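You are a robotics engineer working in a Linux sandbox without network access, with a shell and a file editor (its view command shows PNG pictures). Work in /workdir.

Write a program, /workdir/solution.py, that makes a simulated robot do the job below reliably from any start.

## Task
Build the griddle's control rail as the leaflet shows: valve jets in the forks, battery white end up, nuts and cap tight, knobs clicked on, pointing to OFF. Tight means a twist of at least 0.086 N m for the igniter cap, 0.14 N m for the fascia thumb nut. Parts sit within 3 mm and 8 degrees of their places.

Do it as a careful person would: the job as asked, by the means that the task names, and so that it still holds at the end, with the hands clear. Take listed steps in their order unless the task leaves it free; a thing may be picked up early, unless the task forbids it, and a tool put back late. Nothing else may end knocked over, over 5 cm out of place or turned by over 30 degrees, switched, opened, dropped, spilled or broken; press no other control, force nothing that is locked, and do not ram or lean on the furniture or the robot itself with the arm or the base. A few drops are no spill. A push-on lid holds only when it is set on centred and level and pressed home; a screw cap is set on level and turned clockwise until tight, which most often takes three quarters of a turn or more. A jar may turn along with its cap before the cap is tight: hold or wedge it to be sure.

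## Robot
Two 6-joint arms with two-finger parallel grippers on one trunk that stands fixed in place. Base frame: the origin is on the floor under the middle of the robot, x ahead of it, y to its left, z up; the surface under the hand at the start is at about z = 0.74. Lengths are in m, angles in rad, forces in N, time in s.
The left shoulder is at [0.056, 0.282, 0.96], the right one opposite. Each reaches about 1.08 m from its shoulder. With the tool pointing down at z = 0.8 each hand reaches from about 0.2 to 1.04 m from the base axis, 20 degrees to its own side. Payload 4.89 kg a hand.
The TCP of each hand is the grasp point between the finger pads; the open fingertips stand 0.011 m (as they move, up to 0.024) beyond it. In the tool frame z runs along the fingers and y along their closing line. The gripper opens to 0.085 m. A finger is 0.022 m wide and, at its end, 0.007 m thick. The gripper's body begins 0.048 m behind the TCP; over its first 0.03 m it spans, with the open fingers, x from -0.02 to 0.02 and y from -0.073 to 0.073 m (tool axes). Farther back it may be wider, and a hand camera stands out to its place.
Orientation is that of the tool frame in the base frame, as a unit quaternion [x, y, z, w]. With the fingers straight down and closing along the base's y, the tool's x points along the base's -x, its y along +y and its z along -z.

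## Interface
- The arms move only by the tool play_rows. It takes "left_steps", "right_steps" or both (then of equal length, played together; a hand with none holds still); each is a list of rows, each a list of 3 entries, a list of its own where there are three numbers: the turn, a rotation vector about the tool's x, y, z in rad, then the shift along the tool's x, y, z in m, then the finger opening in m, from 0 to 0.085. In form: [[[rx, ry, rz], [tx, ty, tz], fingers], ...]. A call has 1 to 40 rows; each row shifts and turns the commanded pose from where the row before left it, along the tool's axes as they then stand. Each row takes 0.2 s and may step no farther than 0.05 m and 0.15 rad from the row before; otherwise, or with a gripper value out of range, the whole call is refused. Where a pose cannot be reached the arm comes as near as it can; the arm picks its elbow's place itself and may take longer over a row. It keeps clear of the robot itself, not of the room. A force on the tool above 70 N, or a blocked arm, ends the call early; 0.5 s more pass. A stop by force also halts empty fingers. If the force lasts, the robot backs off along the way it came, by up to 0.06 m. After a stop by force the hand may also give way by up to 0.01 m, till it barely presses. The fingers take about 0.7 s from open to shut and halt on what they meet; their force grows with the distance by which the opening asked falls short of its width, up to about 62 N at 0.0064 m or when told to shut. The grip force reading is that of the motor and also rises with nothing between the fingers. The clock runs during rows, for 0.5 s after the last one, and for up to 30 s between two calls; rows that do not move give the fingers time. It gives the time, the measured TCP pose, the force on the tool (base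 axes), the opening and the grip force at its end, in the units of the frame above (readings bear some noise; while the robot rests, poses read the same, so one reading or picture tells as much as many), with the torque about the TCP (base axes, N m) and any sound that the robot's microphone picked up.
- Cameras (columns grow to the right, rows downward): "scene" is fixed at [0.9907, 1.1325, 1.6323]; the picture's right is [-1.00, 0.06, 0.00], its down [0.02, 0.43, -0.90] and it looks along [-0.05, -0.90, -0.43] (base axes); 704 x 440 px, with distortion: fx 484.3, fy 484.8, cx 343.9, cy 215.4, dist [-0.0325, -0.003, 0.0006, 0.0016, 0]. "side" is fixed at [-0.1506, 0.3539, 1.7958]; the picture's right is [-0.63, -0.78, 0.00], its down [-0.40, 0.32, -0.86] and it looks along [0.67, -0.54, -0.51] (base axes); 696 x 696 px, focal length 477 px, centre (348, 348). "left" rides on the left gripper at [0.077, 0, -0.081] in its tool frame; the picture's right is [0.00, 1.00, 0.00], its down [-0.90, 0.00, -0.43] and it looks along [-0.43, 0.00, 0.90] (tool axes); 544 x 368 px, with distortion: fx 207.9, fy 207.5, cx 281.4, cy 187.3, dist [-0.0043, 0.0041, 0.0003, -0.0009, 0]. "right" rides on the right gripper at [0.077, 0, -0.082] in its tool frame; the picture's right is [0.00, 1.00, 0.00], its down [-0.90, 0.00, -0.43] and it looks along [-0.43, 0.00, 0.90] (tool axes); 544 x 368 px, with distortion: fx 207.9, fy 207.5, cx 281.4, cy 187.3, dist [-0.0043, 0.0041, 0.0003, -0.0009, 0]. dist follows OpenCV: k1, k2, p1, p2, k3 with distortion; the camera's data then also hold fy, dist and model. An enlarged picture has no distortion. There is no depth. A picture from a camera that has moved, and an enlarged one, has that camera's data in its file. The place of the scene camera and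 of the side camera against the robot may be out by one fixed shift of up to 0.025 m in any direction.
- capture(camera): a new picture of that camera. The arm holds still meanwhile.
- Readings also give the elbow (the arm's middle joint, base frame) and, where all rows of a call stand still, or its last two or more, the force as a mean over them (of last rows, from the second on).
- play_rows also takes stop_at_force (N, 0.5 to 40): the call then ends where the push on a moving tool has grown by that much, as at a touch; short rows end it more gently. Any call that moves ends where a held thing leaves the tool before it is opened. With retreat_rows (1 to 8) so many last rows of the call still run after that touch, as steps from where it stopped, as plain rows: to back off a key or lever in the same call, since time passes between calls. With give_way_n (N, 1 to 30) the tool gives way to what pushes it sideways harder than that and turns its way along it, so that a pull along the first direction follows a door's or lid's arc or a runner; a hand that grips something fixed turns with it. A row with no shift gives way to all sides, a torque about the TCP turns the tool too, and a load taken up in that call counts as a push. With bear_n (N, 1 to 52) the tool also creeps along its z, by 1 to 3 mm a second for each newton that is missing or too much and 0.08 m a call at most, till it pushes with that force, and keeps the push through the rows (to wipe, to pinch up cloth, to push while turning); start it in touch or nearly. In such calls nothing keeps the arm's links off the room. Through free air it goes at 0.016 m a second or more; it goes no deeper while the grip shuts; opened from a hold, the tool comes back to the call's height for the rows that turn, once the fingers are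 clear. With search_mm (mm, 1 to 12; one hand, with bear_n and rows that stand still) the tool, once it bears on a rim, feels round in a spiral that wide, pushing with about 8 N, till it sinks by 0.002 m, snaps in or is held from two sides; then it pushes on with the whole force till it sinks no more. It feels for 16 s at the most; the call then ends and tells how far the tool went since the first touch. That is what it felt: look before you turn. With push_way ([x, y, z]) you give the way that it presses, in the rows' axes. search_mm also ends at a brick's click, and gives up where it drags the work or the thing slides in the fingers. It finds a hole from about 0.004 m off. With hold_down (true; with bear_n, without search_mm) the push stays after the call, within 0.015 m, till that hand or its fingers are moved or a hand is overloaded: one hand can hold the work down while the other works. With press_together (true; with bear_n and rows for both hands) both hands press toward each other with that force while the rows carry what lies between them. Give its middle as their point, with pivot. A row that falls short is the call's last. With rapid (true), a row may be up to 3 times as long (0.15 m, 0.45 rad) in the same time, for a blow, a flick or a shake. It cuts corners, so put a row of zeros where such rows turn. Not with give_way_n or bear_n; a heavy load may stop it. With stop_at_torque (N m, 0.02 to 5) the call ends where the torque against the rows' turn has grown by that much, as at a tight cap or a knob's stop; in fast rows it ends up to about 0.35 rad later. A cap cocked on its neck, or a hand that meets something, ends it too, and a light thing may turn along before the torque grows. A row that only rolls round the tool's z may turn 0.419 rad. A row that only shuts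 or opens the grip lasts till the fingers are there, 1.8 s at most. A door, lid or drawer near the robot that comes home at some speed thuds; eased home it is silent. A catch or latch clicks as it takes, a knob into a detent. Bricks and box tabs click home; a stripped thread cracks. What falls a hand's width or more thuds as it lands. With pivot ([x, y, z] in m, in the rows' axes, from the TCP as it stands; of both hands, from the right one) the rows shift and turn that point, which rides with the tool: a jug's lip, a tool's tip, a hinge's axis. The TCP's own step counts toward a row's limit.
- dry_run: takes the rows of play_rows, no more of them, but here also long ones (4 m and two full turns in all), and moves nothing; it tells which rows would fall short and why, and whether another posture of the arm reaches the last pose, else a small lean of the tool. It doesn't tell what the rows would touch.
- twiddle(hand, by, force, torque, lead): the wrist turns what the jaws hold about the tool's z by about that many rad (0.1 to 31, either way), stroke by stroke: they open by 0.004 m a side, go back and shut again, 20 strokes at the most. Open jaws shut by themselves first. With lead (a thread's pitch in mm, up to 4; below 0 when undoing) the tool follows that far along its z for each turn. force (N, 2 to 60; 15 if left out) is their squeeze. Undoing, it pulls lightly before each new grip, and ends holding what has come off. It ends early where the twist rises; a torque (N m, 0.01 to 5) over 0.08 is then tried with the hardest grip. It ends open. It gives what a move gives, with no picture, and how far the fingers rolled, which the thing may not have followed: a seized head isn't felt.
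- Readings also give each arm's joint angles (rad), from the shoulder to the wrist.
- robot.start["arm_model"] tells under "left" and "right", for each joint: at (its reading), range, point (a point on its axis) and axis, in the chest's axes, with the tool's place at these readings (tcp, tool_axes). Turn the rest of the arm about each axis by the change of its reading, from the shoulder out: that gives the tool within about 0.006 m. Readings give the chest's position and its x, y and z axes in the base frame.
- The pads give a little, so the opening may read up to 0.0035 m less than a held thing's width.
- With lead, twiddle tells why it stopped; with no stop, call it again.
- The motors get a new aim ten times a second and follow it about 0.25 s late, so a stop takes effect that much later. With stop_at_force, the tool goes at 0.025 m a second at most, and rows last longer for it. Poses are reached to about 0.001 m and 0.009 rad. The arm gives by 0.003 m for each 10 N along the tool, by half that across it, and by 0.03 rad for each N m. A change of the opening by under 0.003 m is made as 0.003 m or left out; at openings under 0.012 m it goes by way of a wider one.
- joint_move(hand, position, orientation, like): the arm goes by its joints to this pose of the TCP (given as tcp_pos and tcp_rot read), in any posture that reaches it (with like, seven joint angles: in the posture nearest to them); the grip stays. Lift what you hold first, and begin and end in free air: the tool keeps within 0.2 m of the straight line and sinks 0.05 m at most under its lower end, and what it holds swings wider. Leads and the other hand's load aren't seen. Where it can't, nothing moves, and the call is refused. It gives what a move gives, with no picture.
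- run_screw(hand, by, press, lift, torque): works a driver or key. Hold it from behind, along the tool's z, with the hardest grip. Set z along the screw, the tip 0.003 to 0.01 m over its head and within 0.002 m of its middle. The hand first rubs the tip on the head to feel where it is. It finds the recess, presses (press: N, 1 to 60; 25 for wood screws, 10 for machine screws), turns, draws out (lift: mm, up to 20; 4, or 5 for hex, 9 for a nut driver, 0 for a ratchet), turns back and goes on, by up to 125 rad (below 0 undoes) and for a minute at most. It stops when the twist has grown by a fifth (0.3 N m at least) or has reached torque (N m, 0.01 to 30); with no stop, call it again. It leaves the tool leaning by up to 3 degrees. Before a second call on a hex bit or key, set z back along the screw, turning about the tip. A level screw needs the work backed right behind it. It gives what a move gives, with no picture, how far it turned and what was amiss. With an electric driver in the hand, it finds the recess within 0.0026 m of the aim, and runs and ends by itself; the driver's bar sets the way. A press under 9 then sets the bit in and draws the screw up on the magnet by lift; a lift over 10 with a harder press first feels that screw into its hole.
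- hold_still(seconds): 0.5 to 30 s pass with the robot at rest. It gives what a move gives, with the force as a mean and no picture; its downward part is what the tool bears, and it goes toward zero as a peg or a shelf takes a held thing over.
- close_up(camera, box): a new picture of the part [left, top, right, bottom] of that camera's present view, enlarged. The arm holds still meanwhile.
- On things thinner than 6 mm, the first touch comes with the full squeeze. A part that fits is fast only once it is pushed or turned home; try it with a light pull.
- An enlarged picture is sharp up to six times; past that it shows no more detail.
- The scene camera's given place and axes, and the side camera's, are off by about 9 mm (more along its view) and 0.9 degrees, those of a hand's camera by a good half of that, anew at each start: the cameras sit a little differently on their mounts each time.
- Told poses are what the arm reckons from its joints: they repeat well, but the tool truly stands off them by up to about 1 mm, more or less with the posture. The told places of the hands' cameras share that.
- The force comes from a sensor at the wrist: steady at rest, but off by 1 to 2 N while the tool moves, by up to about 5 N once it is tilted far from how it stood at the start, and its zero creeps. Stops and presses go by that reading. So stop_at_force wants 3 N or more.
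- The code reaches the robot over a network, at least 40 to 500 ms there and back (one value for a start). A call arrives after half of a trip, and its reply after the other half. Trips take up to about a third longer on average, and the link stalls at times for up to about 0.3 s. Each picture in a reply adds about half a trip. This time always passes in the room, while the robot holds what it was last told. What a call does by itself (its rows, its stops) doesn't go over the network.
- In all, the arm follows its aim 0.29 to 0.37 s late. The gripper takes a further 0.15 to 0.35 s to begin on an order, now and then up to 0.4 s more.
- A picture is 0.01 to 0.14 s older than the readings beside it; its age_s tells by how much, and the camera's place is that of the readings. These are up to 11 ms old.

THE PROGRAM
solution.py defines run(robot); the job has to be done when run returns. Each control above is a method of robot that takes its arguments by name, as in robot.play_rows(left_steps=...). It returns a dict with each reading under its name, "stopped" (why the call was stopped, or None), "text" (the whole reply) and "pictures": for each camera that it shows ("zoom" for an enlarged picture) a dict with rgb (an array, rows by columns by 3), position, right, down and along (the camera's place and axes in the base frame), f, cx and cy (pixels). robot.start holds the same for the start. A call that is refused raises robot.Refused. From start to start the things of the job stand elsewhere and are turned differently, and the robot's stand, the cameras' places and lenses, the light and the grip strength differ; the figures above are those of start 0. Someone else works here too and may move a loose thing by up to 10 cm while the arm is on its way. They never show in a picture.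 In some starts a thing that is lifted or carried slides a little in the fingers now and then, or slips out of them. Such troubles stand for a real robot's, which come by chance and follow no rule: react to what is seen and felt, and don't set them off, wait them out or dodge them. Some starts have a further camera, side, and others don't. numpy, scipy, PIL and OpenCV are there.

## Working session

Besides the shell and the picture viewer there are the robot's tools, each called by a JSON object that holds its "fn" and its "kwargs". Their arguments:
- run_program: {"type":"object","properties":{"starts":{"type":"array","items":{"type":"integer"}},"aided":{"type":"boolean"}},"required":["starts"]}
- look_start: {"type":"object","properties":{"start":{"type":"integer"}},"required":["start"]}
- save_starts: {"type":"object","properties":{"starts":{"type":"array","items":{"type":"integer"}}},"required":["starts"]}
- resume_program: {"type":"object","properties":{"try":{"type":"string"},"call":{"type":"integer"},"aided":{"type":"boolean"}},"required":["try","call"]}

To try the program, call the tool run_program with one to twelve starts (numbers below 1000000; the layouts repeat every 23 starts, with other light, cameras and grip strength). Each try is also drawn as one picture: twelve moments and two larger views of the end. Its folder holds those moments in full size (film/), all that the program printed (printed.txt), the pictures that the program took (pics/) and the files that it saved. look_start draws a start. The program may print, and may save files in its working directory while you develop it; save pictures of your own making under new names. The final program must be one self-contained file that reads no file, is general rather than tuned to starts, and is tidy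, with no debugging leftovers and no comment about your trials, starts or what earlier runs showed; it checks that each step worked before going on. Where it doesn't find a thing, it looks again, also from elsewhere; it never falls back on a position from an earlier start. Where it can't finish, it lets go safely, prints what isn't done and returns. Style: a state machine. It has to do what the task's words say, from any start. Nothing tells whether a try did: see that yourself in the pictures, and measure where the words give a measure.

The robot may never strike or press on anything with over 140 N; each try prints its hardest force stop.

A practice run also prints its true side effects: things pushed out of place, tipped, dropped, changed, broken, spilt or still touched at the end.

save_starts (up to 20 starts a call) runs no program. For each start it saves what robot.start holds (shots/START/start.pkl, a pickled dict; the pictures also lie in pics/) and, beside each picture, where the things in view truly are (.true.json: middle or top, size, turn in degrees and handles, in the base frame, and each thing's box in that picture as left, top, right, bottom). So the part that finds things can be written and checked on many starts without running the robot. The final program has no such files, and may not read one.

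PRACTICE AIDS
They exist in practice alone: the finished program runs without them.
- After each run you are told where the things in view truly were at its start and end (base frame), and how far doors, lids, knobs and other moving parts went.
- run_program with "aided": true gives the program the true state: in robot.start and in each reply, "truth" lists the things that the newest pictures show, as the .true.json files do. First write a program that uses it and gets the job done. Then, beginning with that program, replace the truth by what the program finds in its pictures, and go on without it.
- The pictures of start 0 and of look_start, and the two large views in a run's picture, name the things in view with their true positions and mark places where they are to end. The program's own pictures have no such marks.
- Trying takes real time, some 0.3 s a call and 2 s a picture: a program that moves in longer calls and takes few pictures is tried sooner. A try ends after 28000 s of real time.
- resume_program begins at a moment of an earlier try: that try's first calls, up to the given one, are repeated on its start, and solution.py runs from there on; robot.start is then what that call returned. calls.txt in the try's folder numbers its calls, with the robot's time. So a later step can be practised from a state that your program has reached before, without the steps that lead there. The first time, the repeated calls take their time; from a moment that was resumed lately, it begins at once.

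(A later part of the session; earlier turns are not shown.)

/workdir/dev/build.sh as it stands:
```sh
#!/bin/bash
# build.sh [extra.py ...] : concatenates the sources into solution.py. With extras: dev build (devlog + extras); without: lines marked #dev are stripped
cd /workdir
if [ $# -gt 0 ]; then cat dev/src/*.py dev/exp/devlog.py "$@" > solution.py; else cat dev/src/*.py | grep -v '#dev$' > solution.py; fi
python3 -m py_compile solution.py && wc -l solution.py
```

View /tmp/m.png

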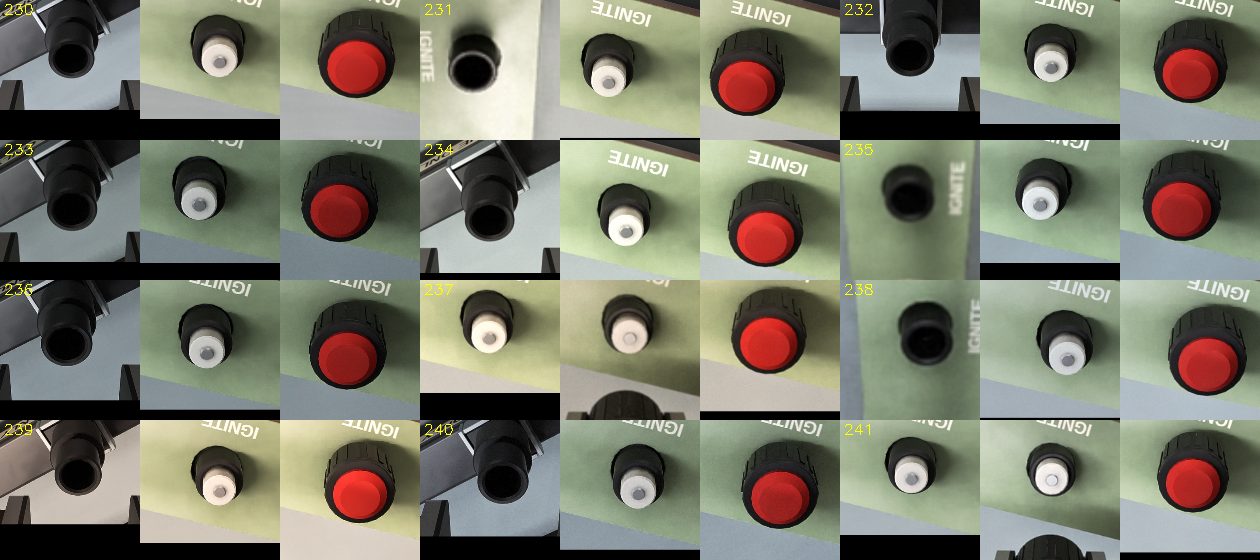

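{"fn": "run_program", "kwargs": {"starts": [242,243,244,245,246,247,248,249,250,251,252]}}

```text
start 242: the program ran to its end; ended at 1488 s after 508 calls; force stops 0; side effects: none; picture: runs/054_start242/film.png
truly, at the start (base frame, m): gas valve middle [0.666, 0.307, 0.783], turned 180.0 degrees; gas valve middle [0.668, 0.372, 0.783], turned -176.0 degrees; gas valve middle [0.833, 0.437, 0.783], turned 26.0 degrees; gas valve middle [0.642, 0.236, 0.783], turned 82.0 degrees; igniter barrel middle [0.686, 0.154, 0.778], turned -16.0 degrees; igniter battery middle [0.618, -0.111, 0.747], turned -87.0 degrees; control fascia middle [0.925, 0.035, 0.757], turned -90.0 degrees; burner knob middle [0.608, -0.247, 0.753], turned -38.0 degrees; burner knob middle [0.7, -0.406, 0.753], turned -122.0 degrees; burner knob middle [0.869, -0.253, 0.765], turned 71.0 degrees; burner knob middle [0.817, -0.368, 0.765], turned 25.0 degrees; igniter cap middle [0.593, 0.003, 0.754], turned -162.0 degrees; fascia thumb nut middle [0.634, 0.069, 0.749], turned 5.0 degrees; fascia thumb nut middle [0.69, -0.15, 0.759], turned -90.0 degrees; gas rail middle [0.795, 0.048, 0.798], turned -90.0 degrees; griddle board middle [0.81, 0.035, 0.753], turned -90.0 degrees
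truly, at the end (base frame, m): gas valve middle [0.81, -0.045, 0.823], turned -90.0 degrees; gas valve middle [0.81, 0.115, 0.823], turned -90.0 degrees; gas valve middle [0.81, 0.18, 0.823], turned -90.0 degrees; gas valve middle [0.811, -0.11, 0.823], turned -90.0 degrees; igniter barrel middle [0.795, 0.035, 0.818], turned -2.0 degrees; igniter battery middle [0.795, 0.035, 0.829], turned 70.0 degrees; control fascia middle [0.796, 0.036, 0.824], turned -90.0 degrees; burner knob middle [0.795, 0.18, 0.846], turned -91.0 degrees; burner knob middle [0.796, -0.045, 0.846], turned -89.0 degrees; burner knob middle [0.796, -0.11, 0.846], turned -91.0 degrees; burner knob middle [0.796, 0.115, 0.846], turned -90.0 degrees; igniter cap middle [0.795, 0.035, 0.848], turned 18.0 degrees; fascia thumb nut middle [0.796, -0.16, 0.837], turned -35.0 degrees; fascia thumb nut middle [0.795, 0.23, 0.837], turned -79.0 degrees
The control rail is built.

start 243: the program ran to its end; ended at 1225 s after 469 calls; force stops 0; side effects: none; picture: runs/054_start243/film.png
truly, at the start (base frame, m): gas valve middle [0.705, 0.201, 0.783], turned -169.0 degrees; gas valve middle [0.938, 0.37, 0.783], turned 85.0 degrees; gas valve middle [0.864, 0.3, 0.783], turned -139.0 degrees; gas valve middle [1.0, 0.318, 0.783], turned -23.0 degrees; igniter barrel middle [0.702, 0.29, 0.778], turned -2.0 degrees; igniter battery middle [0.678, -0.038, 0.765], turned 60.0 degrees; control fascia middle [0.992, 0.031, 0.757], turned 93.0 degrees; burner knob middle [0.8, -0.431, 0.765], turned -51.0 degrees; burner knob middle [0.703, -0.34, 0.765], turned 13.0 degrees; burner knob middle [0.932, -0.356, 0.765], turned -141.0 degrees; burner knob middle [0.961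, -0.29, 0.765], turned 112.0 degrees; igniter cap middle [0.676, 0.036, 0.754], turned -132.0 degrees; fascia thumb nut middle [0.746, -0.157, 0.759], turned 81.0 degrees; fascia thumb nut middle [0.74, -0.2, 0.759], turned -90.0 degrees; gas rail middle [0.845, -0.002, 0.798], turned -90.0 degrees
truly, at the end (base frame, m): gas valve middle [0.86, -0.16, 0.823], turned -89.0 degrees; gas valve middle [0.86, 0.13, 0.823], turned -90.0 degrees; gas valve middle [0.86, 0.065, 0.823], turned -90.0 degrees; gas valve middle [0.86, -0.095, 0.823], turned -90.0 degrees; igniter barrel middle [0.846, -0.015, 0.818], turned -2.0 degrees; igniter battery middle [0.845, -0.015, 0.829], turned 51.0 degrees; control fascia middle [0.846, -0.014, 0.824], turned -90.0 degrees; burner knob middle [0.846, -0.16, 0.846], turned -90.0 degrees; burner knob middle [0.846, 0.13, 0.846], turned -90.0 degrees; burner knob middle [0.846, -0.095, 0.846], turned -89.0 degrees; burner knob middle [0.846, 0.065, 0.846], turned -90.0 degrees; igniter cap middle [0.846, -0.015, 0.848], turned -160.0 degrees; fascia thumb nut middle [0.846, 0.18, 0.837], turned 78.0 degrees; fascia thumb nut middle [0.845, -0.21, 0.837], turned -111.0 degrees
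The control rail is built.

start 244: the program ran to its end; ended at 1652 s after 542 calls; force stops 0; side effects: none; picture: runs/054_start244/film.png
truly, at the start (base frame, m): gas valve middle [0.927, 0.351, 0.783], turned -158.0 degrees; gas valve middle [0.81, 0.441, 0.783], turned 138.0 degrees; gas valve middle [0.862, 0.36, 0.783], turned 115.0 degrees; gas valve middle [0.691, 0.252, 0.783], turned -37.0 degrees; igniter barrel middle [0.655, 0.416, 0.778], turned 35.0 degrees; igniter battery middle [0.612, 0.005, 0.765], turned -6.0 degrees; control fascia middle [0.929, 0.013, 0.757], turned 84.0 degrees; burner knob middle [0.749, -0.42, 0.755], turned -158.0 degrees; burner knob middle [0.665, -0.254, 0.765], turned -20.0 degrees; burner knob middle [0.896, -0.357, 0.765], turned 98.0 degrees; burner knob middle [0.941, -0.244, 0.765], turned 46.0 degrees; igniter cap middle [0.626, -0.038, 0.754], turned -90.0 degrees; fascia thumb nut middle [0.637, 0.024, 0.751], turned -90.0 degrees; fascia thumb nut middle [0.69, -0.15, 0.759], turned -90.0 degrees; gas rail middle [0.795, 0.048, 0.798], turned -90.0 degrees
truly, at the end (base frame, m): gas valve middle [0.81, 0.18, 0.823], turned -90.0 degrees; gas valve middle [0.81, -0.046, 0.823], turned -90.0 degrees; gas valve middle [0.81, 0.115, 0.823], turned -90.0 degrees; gas valve middle [0.81, -0.111, 0.823], turned -90.0 degrees; igniter barrel middle [0.795, 0.035, 0.818], turned -2.0 degrees; igniter battery middle [0.795, 0.035, 0.829], turned -1.0 degrees; control fascia middle [0.796, 0.036, 0.824], turned -90.0 degrees; burner knob middle [0.795, 0.115, 0.846], turned -91.0 degrees; burner knob middle [0.795, 0.18, 0.846], turned -91.0 degrees; burner knob middle [0.795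, -0.046, 0.846], turned -90.0 degrees; burner knob middle [0.795, -0.11, 0.846], turned -91.0 degrees; igniter cap middle [0.795, 0.035, 0.848], turned -3.0 degrees; fascia thumb nut middle [0.795, -0.16, 0.837], turned -60.0 degrees; fascia thumb nut middle [0.795, 0.23, 0.837], turned -86.0 degrees
The control rail is built.

start 245: the program ran to its end; ended at 1460 s after 579 calls; force stops 0; side effects: none; picture: runs/054_start245/film.png
truly, at the start (base frame, m): gas valve middle [0.743, 0.321, 0.783], turned 14.0 degrees; gas valve middle [0.933, 0.341, 0.783], turned -48.0 degrees; gas valve middle [0.922, 0.237, 0.783], turned 159.0 degrees; gas valve middle [0.997, 0.264, 0.783], turned -149.0 degrees; igniter barrel middle [0.715, 0.253, 0.778], turned 174.0 degrees; igniter battery middle [0.668, -0.029, 0.747], turned -92.0 degrees; control fascia middle [0.975, -0.065, 0.757], turned -90.0 degrees; burner knob middle [0.816, -0.517, 0.753], turned -20.0 degrees; burner knob middle [0.758, -0.354, 0.765], turned 104.0 degrees; burner knob middle [0.907, -0.351, 0.765], turned -150.0 degrees; burner knob middle [0.95, -0.438, 0.765], turned -156.0 degrees; igniter cap middle [0.76, -0.017, 0.766], turned -105.0 degrees; fascia thumb nut middle [0.666, -0.164, 0.747], turned -20.0 degrees; fascia thumb nut middle [0.744, -0.262, 0.759], turned 12.0 degrees
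truly, at the end (base frame, m): gas valve middle [0.861, -0.144, 0.823], turned -89.0 degrees; gas valve middle [0.86, 0.015, 0.823], turned -90.0 degrees; gas valve middle [0.86, 0.08, 0.823], turned -91.0 degrees; gas valve middle [0.861, -0.21, 0.823], turned -90.0 degrees; igniter barrel middle [0.846, -0.065, 0.818], turned 178.0 degrees; igniter battery middle [0.845, -0.064, 0.829], turned 127.0 degrees; control fascia middle [0.846, -0.065, 0.824], turned -90.0 degrees; burner knob middle [0.846, -0.145, 0.846], turned -91.0 degrees; burner knob middle [0.847, -0.21, 0.846], turned -90.0 degrees; burner knob middle [0.846, 0.08, 0.846], turned -91.0 degrees; burner knob middle [0.846, 0.015, 0.846], turned -90.0 degrees; igniter cap middle [0.846, -0.065, 0.848], turned -91.0 degrees; fascia thumb nut middle [0.845, 0.13, 0.837], turned -30.0 degrees; fascia thumb nut middle [0.846, -0.26, 0.837], turned -16.0 degrees
pick: the valve slipped from the fingers
set_down: the knob slipped from the fingers
The control rail is built.

start 246: the program ran to its end; ended at 1366 s after 489 calls; force stops 0; side effects: none; picture: runs/054_start246/film.png
truly, at the start (base frame, m): gas valve middle [0.808, 0.333, 0.783], turned -78.0 degrees; gas valve middle [0.671, 0.258, 0.763], turned 20.0 degrees; gas valve middle [0.706, 0.158, 0.783], turned -56.0 degrees; gas valve middle [0.934, 0.241, 0.783], turned 121.0 degrees; igniter barrel middle [0.669, 0.078, 0.778], turned -94.0 degrees; igniter battery middle [0.627, -0.003, 0.765], turned -26.0 degrees; control fascia middle [0.923, -0.187, 0.757], turned -98.0 degrees; burner knob middle [0.72, -0.312, 0.765], turned 76.0 degrees; burner knob middle [0.654, -0.415, 0.765], turned 63.0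 degrees; burner knob middle [0.782, -0.348, 0.765], turned 1.0 degrees; burner knob middle [0.81, -0.42, 0.765], turned -90.0 degrees; igniter cap middle [0.588, -0.126, 0.754], turned 73.0 degrees; fascia thumb nut middle [0.698, -0.104, 0.759], turned -113.0 degrees; fascia thumb nut middle [0.69, -0.25, 0.759], turned -90.0 degrees; gas rail middle [0.795, -0.052, 0.798], turned -90.0 degrees; griddle board middle [0.81, -0.065, 0.753], turned -90.0 degrees
truly, at the end (base frame, m): gas valve middle [0.809, 0.014, 0.823], turned -90.0 degrees; gas valve middle [0.809, -0.146, 0.823], turned -91.0 degrees; gas valve middle [0.809, -0.21, 0.823], turned -90.0 degrees; gas valve middle [0.809, 0.079, 0.823], turned -90.0 degrees; igniter barrel middle [0.794, -0.065, 0.818], turned -92.0 degrees; igniter battery middle [0.794, -0.065, 0.829], turned -43.0 degrees; control fascia middle [0.794, -0.066, 0.824], turned -90.0 degrees; burner knob middle [0.795, -0.146, 0.846], turned -90.0 degrees; burner knob middle [0.795, 0.079, 0.846], turned -90.0 degrees; burner knob middle [0.795, -0.21, 0.846], turned -91.0 degrees; burner knob middle [0.795, 0.014, 0.846], turned -90.0 degrees; igniter cap middle [0.794, -0.065, 0.848], turned -166.0 degrees; fascia thumb nut middle [0.794, 0.13, 0.837], turned -110.0 degrees; fascia thumb nut middle [0.795, -0.26, 0.837], turned -112.0 degrees
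pick: the fingers did not close well on the nut
The control rail is built.

start 247: the program ran to its end; ended at 1312 s after 507 calls; force stops 0; side effects: none; picture: runs/054_start247/film.png
truly, at the start (base frame, m): gas valve middle [0.759, 0.16, 0.783], turned 86.0 degrees; gas valve middle [0.901, 0.269, 0.783], turned 28.0 degrees; gas valve middle [0.678, 0.137, 0.783], turned 157.0 degrees; gas valve middle [0.703, 0.246, 0.783], turned 5.0 degrees; igniter barrel middle [0.882, 0.212, 0.778], turned -179.0 degrees; igniter battery middle [0.682, -0.105, 0.777], turned -73.0 degrees; control fascia middle [0.925, -0.115, 0.757], turned -90.0 degrees; burner knob middle [0.772, -0.556, 0.753], turned -131.0 degrees; burner knob middle [0.693, -0.572, 0.755], turned -156.0 degrees; burner knob middle [0.936, -0.373, 0.765], turned -63.0 degrees; burner knob middle [0.913, -0.454, 0.765], turned -118.0 degrees; igniter cap middle [0.616, -0.178, 0.755], turned 86.0 degrees; fascia thumb nut middle [0.7, -0.143, 0.759], turned 83.0 degrees; fascia thumb nut middle [0.667, -0.304, 0.759], turned 37.0 degrees; gas rail middle [0.795, -0.102, 0.798], turned -90.0 degrees; griddle board middle [0.81, -0.115, 0.753], turned -90.0 degrees
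truly, at the end (base frame, m): gas valve middle [0.81, 0.03, 0.823], turned -91.0 degrees; gas valve middle [0.81, -0.035, 0.823], turned -90.0 degrees; gas valve middle [0.81, -0.26, 0.823], turned -91.0 degrees; gas valve middle [0.81, -0.195, 0.823], turned -90.0 degrees; igniter barrel middle [0.795, -0.115, 0.818], turned 88.0 degrees; igniter battery middle [0.795, -0.115, 0.829], turned -65.0 degrees; control fascia middle [0.795, -0.114, 0.824], turned -90.0 degrees; burner knob middle [0.795, 0.03, 0.846], turned -90.0 degrees; burner knob middle [0.795, -0.26, 0.846], turned -90.0 degrees; burner knob middle [0.795, -0.035, 0.846], turned -90.0 degrees; burner knob middle [0.796, -0.195, 0.846], turned -89.0 degrees; igniter cap middle [0.795, -0.115, 0.848], turned -109.0 degrees; fascia thumb nut middle [0.795, 0.08, 0.837], turned 119.0 degrees; fascia thumb nut middle [0.795, -0.31, 0.837], turned 23.0 degrees
line_up: the knob slipped from the fingers
The control rail is built.

start 248: the program ran to its end; ended at 1488 s after 600 calls; force stops 0; side effects: none; picture: runs/054_start248/film.png
truly, at the start (base frame, m): gas valve middle [0.824, 0.194, 0.783], turned 15.0 degrees; gas valve middle [0.925, 0.306, 0.783], turned 32.0 degrees; gas valve middle [0.722, 0.209, 0.783], turned -111.0 degrees; gas valve middle [0.965, 0.236, 0.783], turned -97.0 degrees; igniter barrel middle [0.876, 0.203, 0.778], turned 132.0 degrees; igniter battery middle [0.667, -0.044, 0.765], turned 89.0 degrees; control fascia middle [0.975, -0.115, 0.757], turned -90.0 degrees; burner knob middle [0.79, -0.548, 0.759], turned -44.0 degrees; burner knob middle [0.883, -0.529, 0.765], turned -103.0 degrees; burner knob middle [0.869, -0.375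, 0.765], turned -22.0 degrees; burner knob middle [0.935, -0.416, 0.765], turned 119.0 degrees; igniter cap middle [0.742, -0.112, 0.766], turned -52.0 degrees; fascia thumb nut middle [0.682, -0.205, 0.747], turned -106.0 degrees; fascia thumb nut middle [0.705, -0.304, 0.759], turned 28.0 degrees
truly, at the end (base frame, m): gas valve middle [0.861, -0.035, 0.823], turned -90.0 degrees; gas valve middle [0.861, -0.195, 0.823], turned -90.0 degrees; gas valve middle [0.861, -0.26, 0.823], turned -90.0 degrees; gas valve middle [0.861, 0.03, 0.823], turned -90.0 degrees; igniter barrel middle [0.846, -0.115, 0.818], turned 88.0 degrees; igniter battery middle [0.845, -0.116, 0.829], turned 85.0 degrees; control fascia middle [0.846, -0.115, 0.824], turned -90.0 degrees; burner knob middle [0.846, 0.03, 0.846], turned -91.0 degrees; burner knob middle [0.846, -0.035, 0.846], turned -89.0 degrees; burner knob middle [0.846, -0.26, 0.846], turned -90.0 degrees; burner knob middle [0.846, -0.195, 0.846], turned -90.0 degrees; igniter cap middle [0.846, -0.115, 0.848], turned -93.0 degrees; fascia thumb nut middle [0.845, 0.08, 0.837], turned 149.0 degrees; fascia thumb nut middle [0.846, -0.31, 0.837], turned 7.0 degrees
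set_down: the nut slipped from the fingers
pick: the nut slipped from the fingers
set_down: the knob slipped from the fingers
The control rail is built.

start 249: the program ran to its end; ended at 1302 s after 482 calls; force stops 0; side effects: none; picture: runs/054_start249/film.png
truly, at the start (base frame, m): gas valve middle [0.852, 0.228, 0.783], turned -83.0 degrees; gas valve middle [0.774, 0.173, 0.783], turned 35.0 degrees; gas valve middle [0.738, 0.001, 0.783], turned 164.0 degrees; gas valve middle [0.972, 0.226, 0.783], turned -66.0 degrees; igniter barrel middle [0.74, 0.094, 0.778], turned 166.0 degrees; igniter battery middle [0.687, -0.227, 0.765], turned 156.0 degrees; control fascia middle [1.011, -0.244, 0.752], turned -91.0 degrees; burner knob middle [0.886, -0.614, 0.753], turned 16.0 degrees; burner knob middle [0.756, -0.449, 0.765], turned 159.0 degrees; burner knob middle [0.958, -0.548, 0.765], turned 33.0 degrees; burner knob middle [0.82, -0.484, 0.765], turned -122.0 degrees; igniter cap middle [0.739, -0.284, 0.766], turned 91.0 degrees; fascia thumb nut middle [0.671, -0.155, 0.747], turned 162.0 degrees; fascia thumb nut middle [0.74, -0.35, 0.759], turned -90.0 degrees
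truly, at the end (base frame, m): gas valve middle [0.86, -0.085, 0.823], turned -90.0 degrees; gas valve middle [0.86, -0.02, 0.823], turned -90.0 degrees; gas valve middle [0.86, -0.31, 0.823], turned -90.0 degrees; gas valve middle [0.86, -0.244, 0.823], turned -89.0 degrees; igniter barrel middle [0.845, -0.165, 0.818], turned 88.0 degrees; igniter battery middle [0.845, -0.165, 0.829], turned 168.0 degrees; control fascia middle [0.846, -0.164, 0.824], turned -90.0 degrees; burner knob middle [0.846, -0.02, 0.846], turned -90.0 degrees; burner knob middle [0.846, -0.31, 0.846], turned -91.0 degrees; burner knob middle [0.846, -0.245, 0.846], turned -91.0 degrees; burner knob middle [0.846, -0.085, 0.846], turned -89.0 degrees; igniter cap middle [0.845, -0.165, 0.848], turned 73.0 degrees; fascia thumb nut middle [0.846, -0.36, 0.837], turned 132.0 degrees; fascia thumb nut middle [0.845, 0.03, 0.837], turned -121.0 degrees
The control rail is built.

start 250: the program ran to its end; ended at 1366 s after 536 calls; force stops 0; side effects: none; picture: runs/054_start250/film.png
truly, at the start (base frame, m): gas valve middle [0.754, 0.387, 0.783], turned 127.0 degrees; gas valve middle [0.753, 0.306, 0.783], turned 2.0 degrees; gas valve middle [0.938, 0.404, 0.783], turned -52.0 degrees; gas valve middle [0.829, 0.276, 0.783], turned -71.0 degrees; igniter barrel middle [0.743, 0.085, 0.778], turned 79.0 degrees; igniter battery middle [0.714, -0.104, 0.777], turned 41.0 degrees; control fascia middle [0.972, 0.011, 0.757], turned 94.0 degrees; burner knob middle [0.698, -0.365, 0.765], turned -34.0 degrees; burner knob middle [0.846, -0.454, 0.753], turned 65.0 degrees; burner knob middle [0.963, -0.324, 0.765], turned -156.0 degrees; burner knob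 middle [0.968, -0.248, 0.765], turned 49.0 degrees; igniter cap middle [0.659, 0.031, 0.754], turned -73.0 degrees; fascia thumb nut middle [0.657, -0.055, 0.747], turned -102.0 degrees; fascia thumb nut middle [0.74, -0.2, 0.759], turned -90.0 degrees; gas rail middle [0.845, -0.002, 0.798], turned -90.0 degrees; griddle board middle [0.86, -0.015, 0.753], turned -90.0 degrees
truly, at the end (base frame, m): gas valve middle [0.86, 0.065, 0.823], turned -90.0 degrees; gas valve middle [0.86, -0.095, 0.823], turned -90.0 degrees; gas valve middle [0.861, 0.13, 0.823], turned -89.0 degrees; gas valve middle [0.86, -0.16, 0.823], turned -90.0 degrees; igniter barrel middle [0.845, -0.015, 0.818], turned -2.0 degrees; igniter battery middle [0.845, -0.015, 0.829], turned 41.0 degrees; control fascia middle [0.846, -0.016, 0.824], turned -90.0 degrees; burner knob middle [0.846, -0.095, 0.846], turned -90.0 degrees; burner knob middle [0.846, 0.065, 0.846], turned -90.0 degrees; burner knob middle [0.846, -0.16, 0.846], turned -89.0 degrees; burner knob middle [0.846, 0.13, 0.846], turned -91.0 degrees; igniter cap middle [0.845, -0.015, 0.848], turned -122.0 degrees; fascia thumb nut middle [0.845, 0.18, 0.837], turned -92.0 degrees; fascia thumb nut middle [0.846, -0.21, 0.837], turned -119.0 degrees
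truly, parts that move: white spares box lid flap turns from 90 (shut) to 0 (open) degrees: 0 at the start, 0 to 0 on the way, 0 at the end
pick: the knob is not where it was
The control rail is built.

start 251: the program ran to its end; ended at 1759 s after 679 calls; force stops 0; side effects: none; picture: runs/054_start251/film.png
truly, at the start (base frame, m): gas valve middle [0.956, 0.23, 0.783], turned -28.0 degrees; gas valve middle [0.874, 0.153, 0.783], turned 69.0 degrees; gas valve middle [0.751, 0.103, 0.783], turned 121.0 degrees; gas valve middle [0.733, 0.294, 0.783], turned 5.0 degrees; igniter barrel middle [0.838, 0.241, 0.778], turned -32.0 degrees; igniter battery middle [0.67, -0.154, 0.747], turned 90.0 degrees; control fascia middle [0.975, -0.115, 0.757], turned -90.0 degrees; burner knob middle [0.717, -0.439, 0.765], turned 87.0 degrees; burner knob middle [0.656, -0.339, 0.753], turned 61.0 degrees; burner knob middle [0.907, -0.42, 0.765], turned -176.0 degrees; burner knob middle [0.839, -0.518, 0.765], turned -98.0 degrees; igniter cap middle [0.704, -0.074, 0.766], turned -76.0 degrees; fascia thumb nut middle [0.755, -0.218, 0.759], turned 20.0 degrees; fascia thumb nut middle [0.74, -0.3, 0.759], turned -90.0 degrees
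truly, at the end (base frame, m): gas valve middle [0.86, -0.195, 0.823], turned -90.0 degrees; gas valve middle [0.86, -0.26, 0.823], turned -90.0 degrees; gas valve middle [0.861, -0.035, 0.823], turned -91.0 degrees; gas valve middle [0.86, 0.03, 0.823], turned -89.0 degrees; igniter barrel middle [0.845, -0.115, 0.818], turned -92.0 degrees; igniter battery middle [0.845, -0.115, 0.829], turned 4.0 degrees; control fascia middle [0.845, -0.116, 0.824], turned -90.0 degrees; burner knob middle [0.846, -0.035, 0.846], turned -91.0 degrees; burner knob middle [0.846, -0.26, 0.846], turned -91.0 degrees; burner knob middle [0.846, 0.03, 0.846], turned -91.0 degrees; burner knob middle [0.846, -0.195, 0.846], turned -90.0 degrees; igniter cap middle [0.845, -0.115, 0.848], turned -108.0 degrees; fascia thumb nut middle [0.845, 0.08, 0.837], turned 64.0 degrees; fascia thumb nut middle [0.845, -0.31, 0.837], turned -108.0 degrees
set_down: the barrel slipped from the fingers
set_down: the valve slipped from the fingers
set_down: the left arm fell short of its aim
pick: the valve is not where it was
The control rail is built.

start 252: the program ran to its end; ended at 1396 s after 556 calls; force stops 0; side effects: none; picture: runs/054_start252/film.png
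truly, at the start (base frame, m): gas valve middle [0.922, 0.302, 0.783], turned 144.0 degrees; gas valve middle [0.7, 0.36, 0.783], turned 5.0 degrees; gas valve middle [0.944, 0.401, 0.783], turned 73.0 degrees; gas valve middle [0.801, 0.27, 0.783], turned 156.0 degrees; igniter barrel middle [0.733, 0.198, 0.778], turned -69.0 degrees; igniter battery middle [0.705, -0.1, 0.777], turned -156.0 degrees; control fascia middle [0.975, -0.015, 0.757], turned -90.0 degrees; burner knob middle [0.749, -0.448, 0.759], turned -6.0 degrees; burner knob middle [0.881, -0.445, 0.76], turned 115.0 degrees; burner knob middle [0.941, -0.312, 0.765], turned -143.0 degrees; burner knob middle [0.937, -0.405, 0.765], turned 176.0 degrees; igniter cap middle [0.637, -0.021, 0.754], turned 35.0 degrees; fascia thumb nut middle [0.687, 0.04, 0.751], turned 90.0 degrees; fascia thumb nut middle [0.762, -0.216, 0.759], turned 100.0 degrees; gas rail middle [0.845, -0.002, 0.798], turned -90.0 degrees; griddle board middle [0.86, -0.015, 0.753], turned -90.0 degrees
truly, at the end (base frame, m): gas valve middle [0.86, 0.065, 0.823], turned -90.0 degrees; gas valve middle [0.86, -0.095, 0.823], turned -90.0 degrees; gas valve middle [0.86, 0.13, 0.823], turned -90.0 degrees; gas valve middle [0.861, -0.16, 0.823], turned -90.0 degrees; igniter barrel middle [0.845, -0.015, 0.818], turned -92.0 degrees; igniter battery middle [0.845, -0.015, 0.829], turned -155.0 degrees; control fascia middle [0.845, -0.014, 0.824], turned -90.0 degrees; burner knob middle [0.846, 0.13, 0.846], turned -91.0 degrees; burner knob middle [0.846, 0.065, 0.846], turned -89.0 degrees; burner knob middle [0.846, -0.095, 0.846], turned -90.0 degrees; burner knob middle [0.846, -0.16, 0.846], turned -90.0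 degrees; igniter cap middle [0.845, -0.015, 0.848], turned -118.0 degrees; fascia thumb nut middle [0.845, 0.18, 0.837], turned -105.0 degrees; fascia thumb nut middle [0.845, -0.21, 0.837], turned 74.0 degrees
The control rail is built.
```

```bash
cd /workdir; python3 dev/batt.py 054 .795,.035 .845,-.015 .795,.035 .845,-.065 .794,-.065 .795,-.115 .845,-.115 .845,-.165 .845,-.015 .845,-.115 .845,-.015; cmp solution.py runs/054_start251/solution.py && echo same; cat runs/054_start251/printed.txt; grep -n hold_still runs/054_start251/calls.txt; ls runs/054_start251 runs/054_start251/film
```

```text
same
set_down: the barrel slipped from the fingers
set_down: the valve slipped from the fingers
set_down: the left arm fell short of its aim
pick: the valve is not where it was
The control rail is built.
104:104 231.4 s hold_still
221:221 479.5 s hold_still
275:275 596.7 s hold_still
308:308 667.4 s hold_still
runs/054_start251:
calls.txt
film
film.png
pics
printed.txt
solution.py

runs/054_start251/film:
00_0s.png
01_38s.png
02_106s.png
03_177s.png
04_260s.png
05_366s.png
06_509s.png
07_711s.png
08_992s.png
09_1255s.png
10_1521s.png
11_1759s.png
```

View /tmp/m.png

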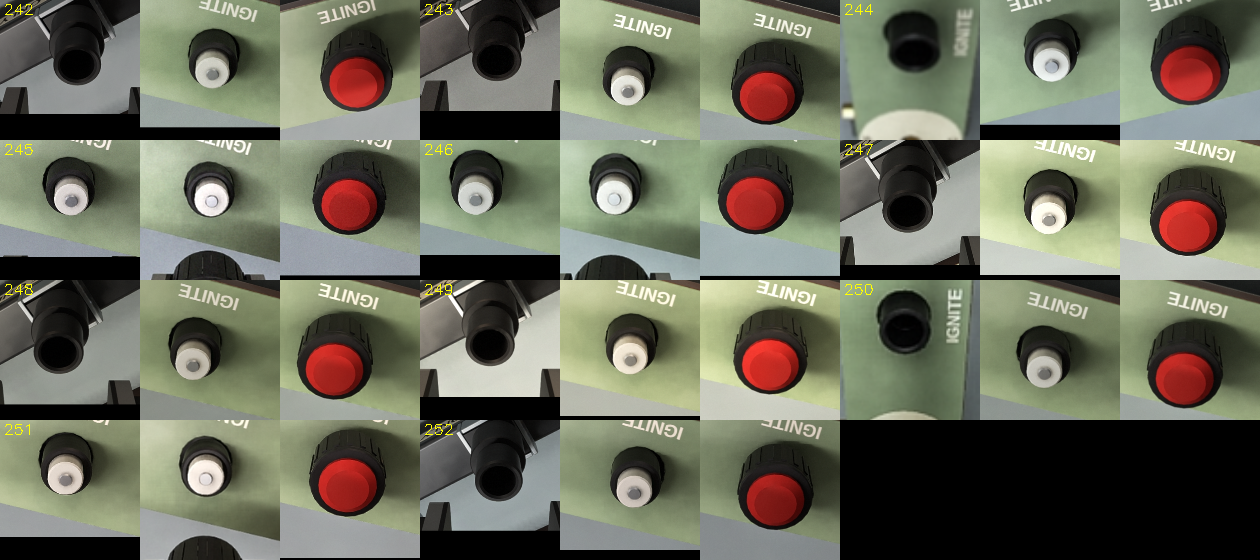

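```bash
cd /workdir; cmp solution.py dev/final_053.py && echo backed-up; sed -n 258,284p runs/054_start251/calls.txt; cat > solution.py <<'EOF'
def run(robot):
    print(robot.start["text"][:1500])
    for name in ("left", "scene"):
        robot.capture(camera=name)
EOF
```

```text
backed-up
258 557.2 s close_up
259 561.7 s play_rows
260 567.1 s play_rows
261 567.4 s close_up
262 568.9 s play_rows
263 572.4 s play_rows
264 573.8 s play_rows
265 575.9 s play_rows
266 578.2 s play_rows
267 584.1 s play_rows
268 584.4 s close_up
269 586.9 s play_rows
270 588.8 s play_rows
271 591.2 s play_rows
272 592.7 s play_rows
273 594.3 s play_rows
274 595.4 s play_rows
275 596.7 s hold_still
276 599.0 s play_rows
277 602.9 s play_rows
278 603.2 s close_up
279 605.6 s play_rows
280 605.9 s close_up
281 609.8 s play_rows
282 613.7 s play_rows
283 614.0 s close_up
284 616.5 s play_rows
```

{"fn": "resume_program", "kwargs": {"try": "054_start251", "call": 274}}

```text
start 251: the program ran to its end; ended at 596 s after 2 calls; force stops 0; side effects: none; picture: runs/055_start251/film.png
truly, at the start (base frame, m): gas valve middle [0.956, 0.23, 0.783], turned -28.0 degrees; gas valve middle [0.874, 0.153, 0.783], turned 69.0 degrees; gas valve middle [0.751, 0.103, 0.783], turned 121.0 degrees; gas valve middle [0.733, 0.294, 0.783], turned 5.0 degrees; igniter barrel middle [0.838, 0.241, 0.778], turned -32.0 degrees; igniter battery middle [0.67, -0.154, 0.747], turned 90.0 degrees; control fascia middle [0.975, -0.115, 0.757], turned -90.0 degrees; burner knob middle [0.717, -0.439, 0.765], turned 87.0 degrees; burner knob middle [0.656, -0.339, 0.753], turned 61.0 degrees; burner knob middle [0.907, -0.42, 0.765], turned -176.0 degrees; burner knob middle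 [0.839, -0.518, 0.765], turned -98.0 degrees; igniter cap middle [0.704, -0.074, 0.766], turned -76.0 degrees; fascia thumb nut middle [0.755, -0.218, 0.759], turned 20.0 degrees; fascia thumb nut middle [0.74, -0.3, 0.759], turned -90.0 degrees
truly, at the end (base frame, m): gas valve middle [0.76, -0.117, 0.763], turned 34.0 degrees; gas valve middle [0.86, -0.26, 0.823], turned -90.0 degrees; gas valve middle [0.86, -0.035, 0.823], turned -90.0 degrees; gas valve middle [0.86, 0.03, 0.823], turned -90.0 degrees; igniter barrel middle [0.845, -0.115, 0.818], turned -90.0 degrees; igniter battery middle [0.67, -0.154, 0.747], turned 90.0 degrees; control fascia middle [0.975, -0.115, 0.757], turned -90.0 degrees; burner knob middle [0.717, -0.439, 0.765], turned 87.0 degrees; burner knob middle [0.656, -0.339, 0.753], turned 61.0 degrees; burner knob middle [0.907, -0.42, 0.765], turned -176.0 degrees; burner knob middle [0.839, -0.518, 0.765], turned -98.0 degrees; igniter cap middle [0.704, -0.074, 0.766], turned -76.0 degrees; fascia thumb nut middle [0.755, -0.218, 0.759], turned 20.0 degrees; fascia thumb nut middle [0.74, -0.3, 0.759], turned -90.0 degrees; gas rail middle [0.845, -0.102, 0.798], turned -90.0 degrees; griddle board middle [0.86, -0.115, 0.753], turned -90.0 degrees
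time: 595.4
left_tcp_pos: [0.7779, -0.1267, 0.8323]
left_tcp_rot: [0.259, 0.965, 0.008, -0.031]
left_ft_force: [-0.5, 0.2, -0.5]
left_moment: [-0.03, -0.06, -0.01]
left_opening: 0.064
left_finger_force: 0.1
left_joint angles: [0.503, 1.414, 0.0, 0.019, 1.368, 1.573, -0.021]
left_elbow: [0.425, 0.212, 1.026]
left hand out of reach, approached as far as the arm can: row 1 (row 1: joint 3 at its end (1 is at the shoulder); short by 0.012 m and 0.0 rad)
right_tcp_pos: [0.4817, -0.6009, 1.05]
right_tcp_rot: [-0.001, 1.0, 0.002, -0.003]
right_ft_force: [0.2, 0.3, -0.1]
right_moment: [0.0, 0.04, -0.03]
right_opening: 0.0307
right_finger_force: 0.0
right_joint angles: [-0.702, -0.096, 0.0, 1.901, 1.798, 1.571, -0.703]
right_elbow: [0.0332, -0.3879, 1.383]
left joints allow a turn about the tool's z of: [2.967, -2.967]
chest position: [0.0, 0.0001, 0.96]
chest axes: [[1.0, 0.0, 0.0001], [0.0, 1.0, 0.0], [-0.0001, 0.0, 1.0]]
head pan, tilt: [-0.295, 0.59]
```

```bash
cd /workdir; cp dev/final_053.py solution.py; cd dev; ./build.sh; cmp ../solution.py final_053.py && echo identical; grep -n -i -E "start [0-9]|trial|run [0-9]|debug|earlier run|open\(|pickle|truth|todo" ../solution.py; echo ---; grep -n "print(" ../solution.py; echo ---; grep -n "#" ../solution.py | grep -v "# -----" | cut -c1-170
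```

```text
2893 solution.py
identical
---
2727:                print(f"{state.__name__}: {setback}")
2880:        print("The control rail is built.")
2888:                print(f"give_up: {setback}")
2889:        print("Not done: " + ", ".join(kind.name for kind in self.undone()))
---
27:# Rigid geometry
101:# Kinematics
205:# Materials. A colour is (log red/green, log blue/green, log lightness) beside the grey of the board;
206:# each material has one or more shades, given as a colour and its spread.
243:# Shapes: unions of convex solids, with points along their edges and on their faces
272:    bevelled: bool = False  # a box whose bevels are too narrow to count as faces
426:# The parts. Each frame has its origin under the part's middle; on the finished rail all frames are
427:# parallel, with x toward the forks and y toward the gas inlet.
498:    places: tuple      # the (y, z) of each one on the finished rail
499:    period: float      # the turn about its axis that leaves it the same, or zero if any turn does
500:    telltales: tuple   # the materials that give it away in a picture
501:    fingertips: tuple  # how far down it the fingers may reach to put it in its place
502:    azimuths: tuple    # and from which sides
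503:    entry: float       # how far above its place it first meets its counterpart
504:    drop: float = 0.0  # how far above its place it is let go
505:    leans: tuple = (0,)  # how far the tool may lean against its axis
506:    standing: tuple = (0,)  # the tilts at which it may be let go to end up standing
507:    lying: float = np.pi / 2  # its tilt when it lies on its side
579:# Cameras
680:# Fitting shapes to the edges in pictures
832:# Finding the board and the rail, and measuring the cameras against them
990:# The bench: what is known to be where
999:        self.shunned = []  # tool poses at which taking or setting down a part has failed
1098:# Finding loose parts
1103:SEED_DOUBT = 24 * MM  # how far from its seed a part's middle may be
1187:        tones -= 0.7 * cv2.GaussianBlur(tones, (0, 0), 2)  # so that soft shadows count less than true edges
1198:        layers[self.DIRECTIONS + MATERIALS.index("steel")] = 0  # steel mirrors what is round it
1282:    if shape is FASCIA:  # its edges say enough, unless it may be mistaken by one dial
1345:    if not best.kind.period:  # a round part's frame gets a level y axis, along which the fingers can close
1442:# Grips, and the room they need
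1507:            scant = top < 15 * MM and abs(tilt) > 2  # a low part that stands on its head leaves little to take
1639:# Arms
1658:        self.held = None  # a part, with its pose in the tool's frame
1659:        self.off_centre = 0.0  # how far along the tool's y the camera shows the middle between the fingers
1660:        self.heard = ""  # the sounds since the fingers last took hold
1799:# Both arms together: moving about and looking round
1807:# Distance, heading, slant and lean of the views from which a camera is measured against the rail.
1975:# Planning how a part gets from where it lies to its place
2181:# Picking parts up and setting them down
2334:# Where one hand cannot reach the fascia's middle, both hands bring it nearer: their shut fingers
2335:# lean forward and press on its ends
2339:HAUL_GIVE = 12 * MM  # how far an arm and its fingers yield under that press
2482:# Putting parts in their places
2486:# How high over its seat a part may come to rest before it is screwed or pressed home.
2488:# A thread's pitch and its length, and the twist that counts as tight.
2704:# The job
2717:        self.stage = Stage.LOOSE  # how far the part of that move has come
2718:        self.unchecked = None  # that part, while it is taken to be in its place but has not been seen there
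2719:        self.setbacks = self.attempts = self.moves = 0  # since a part was last fitted
2726:            except Exception as setback:  # a refused call or a picture that fits nothing counts as one too
```

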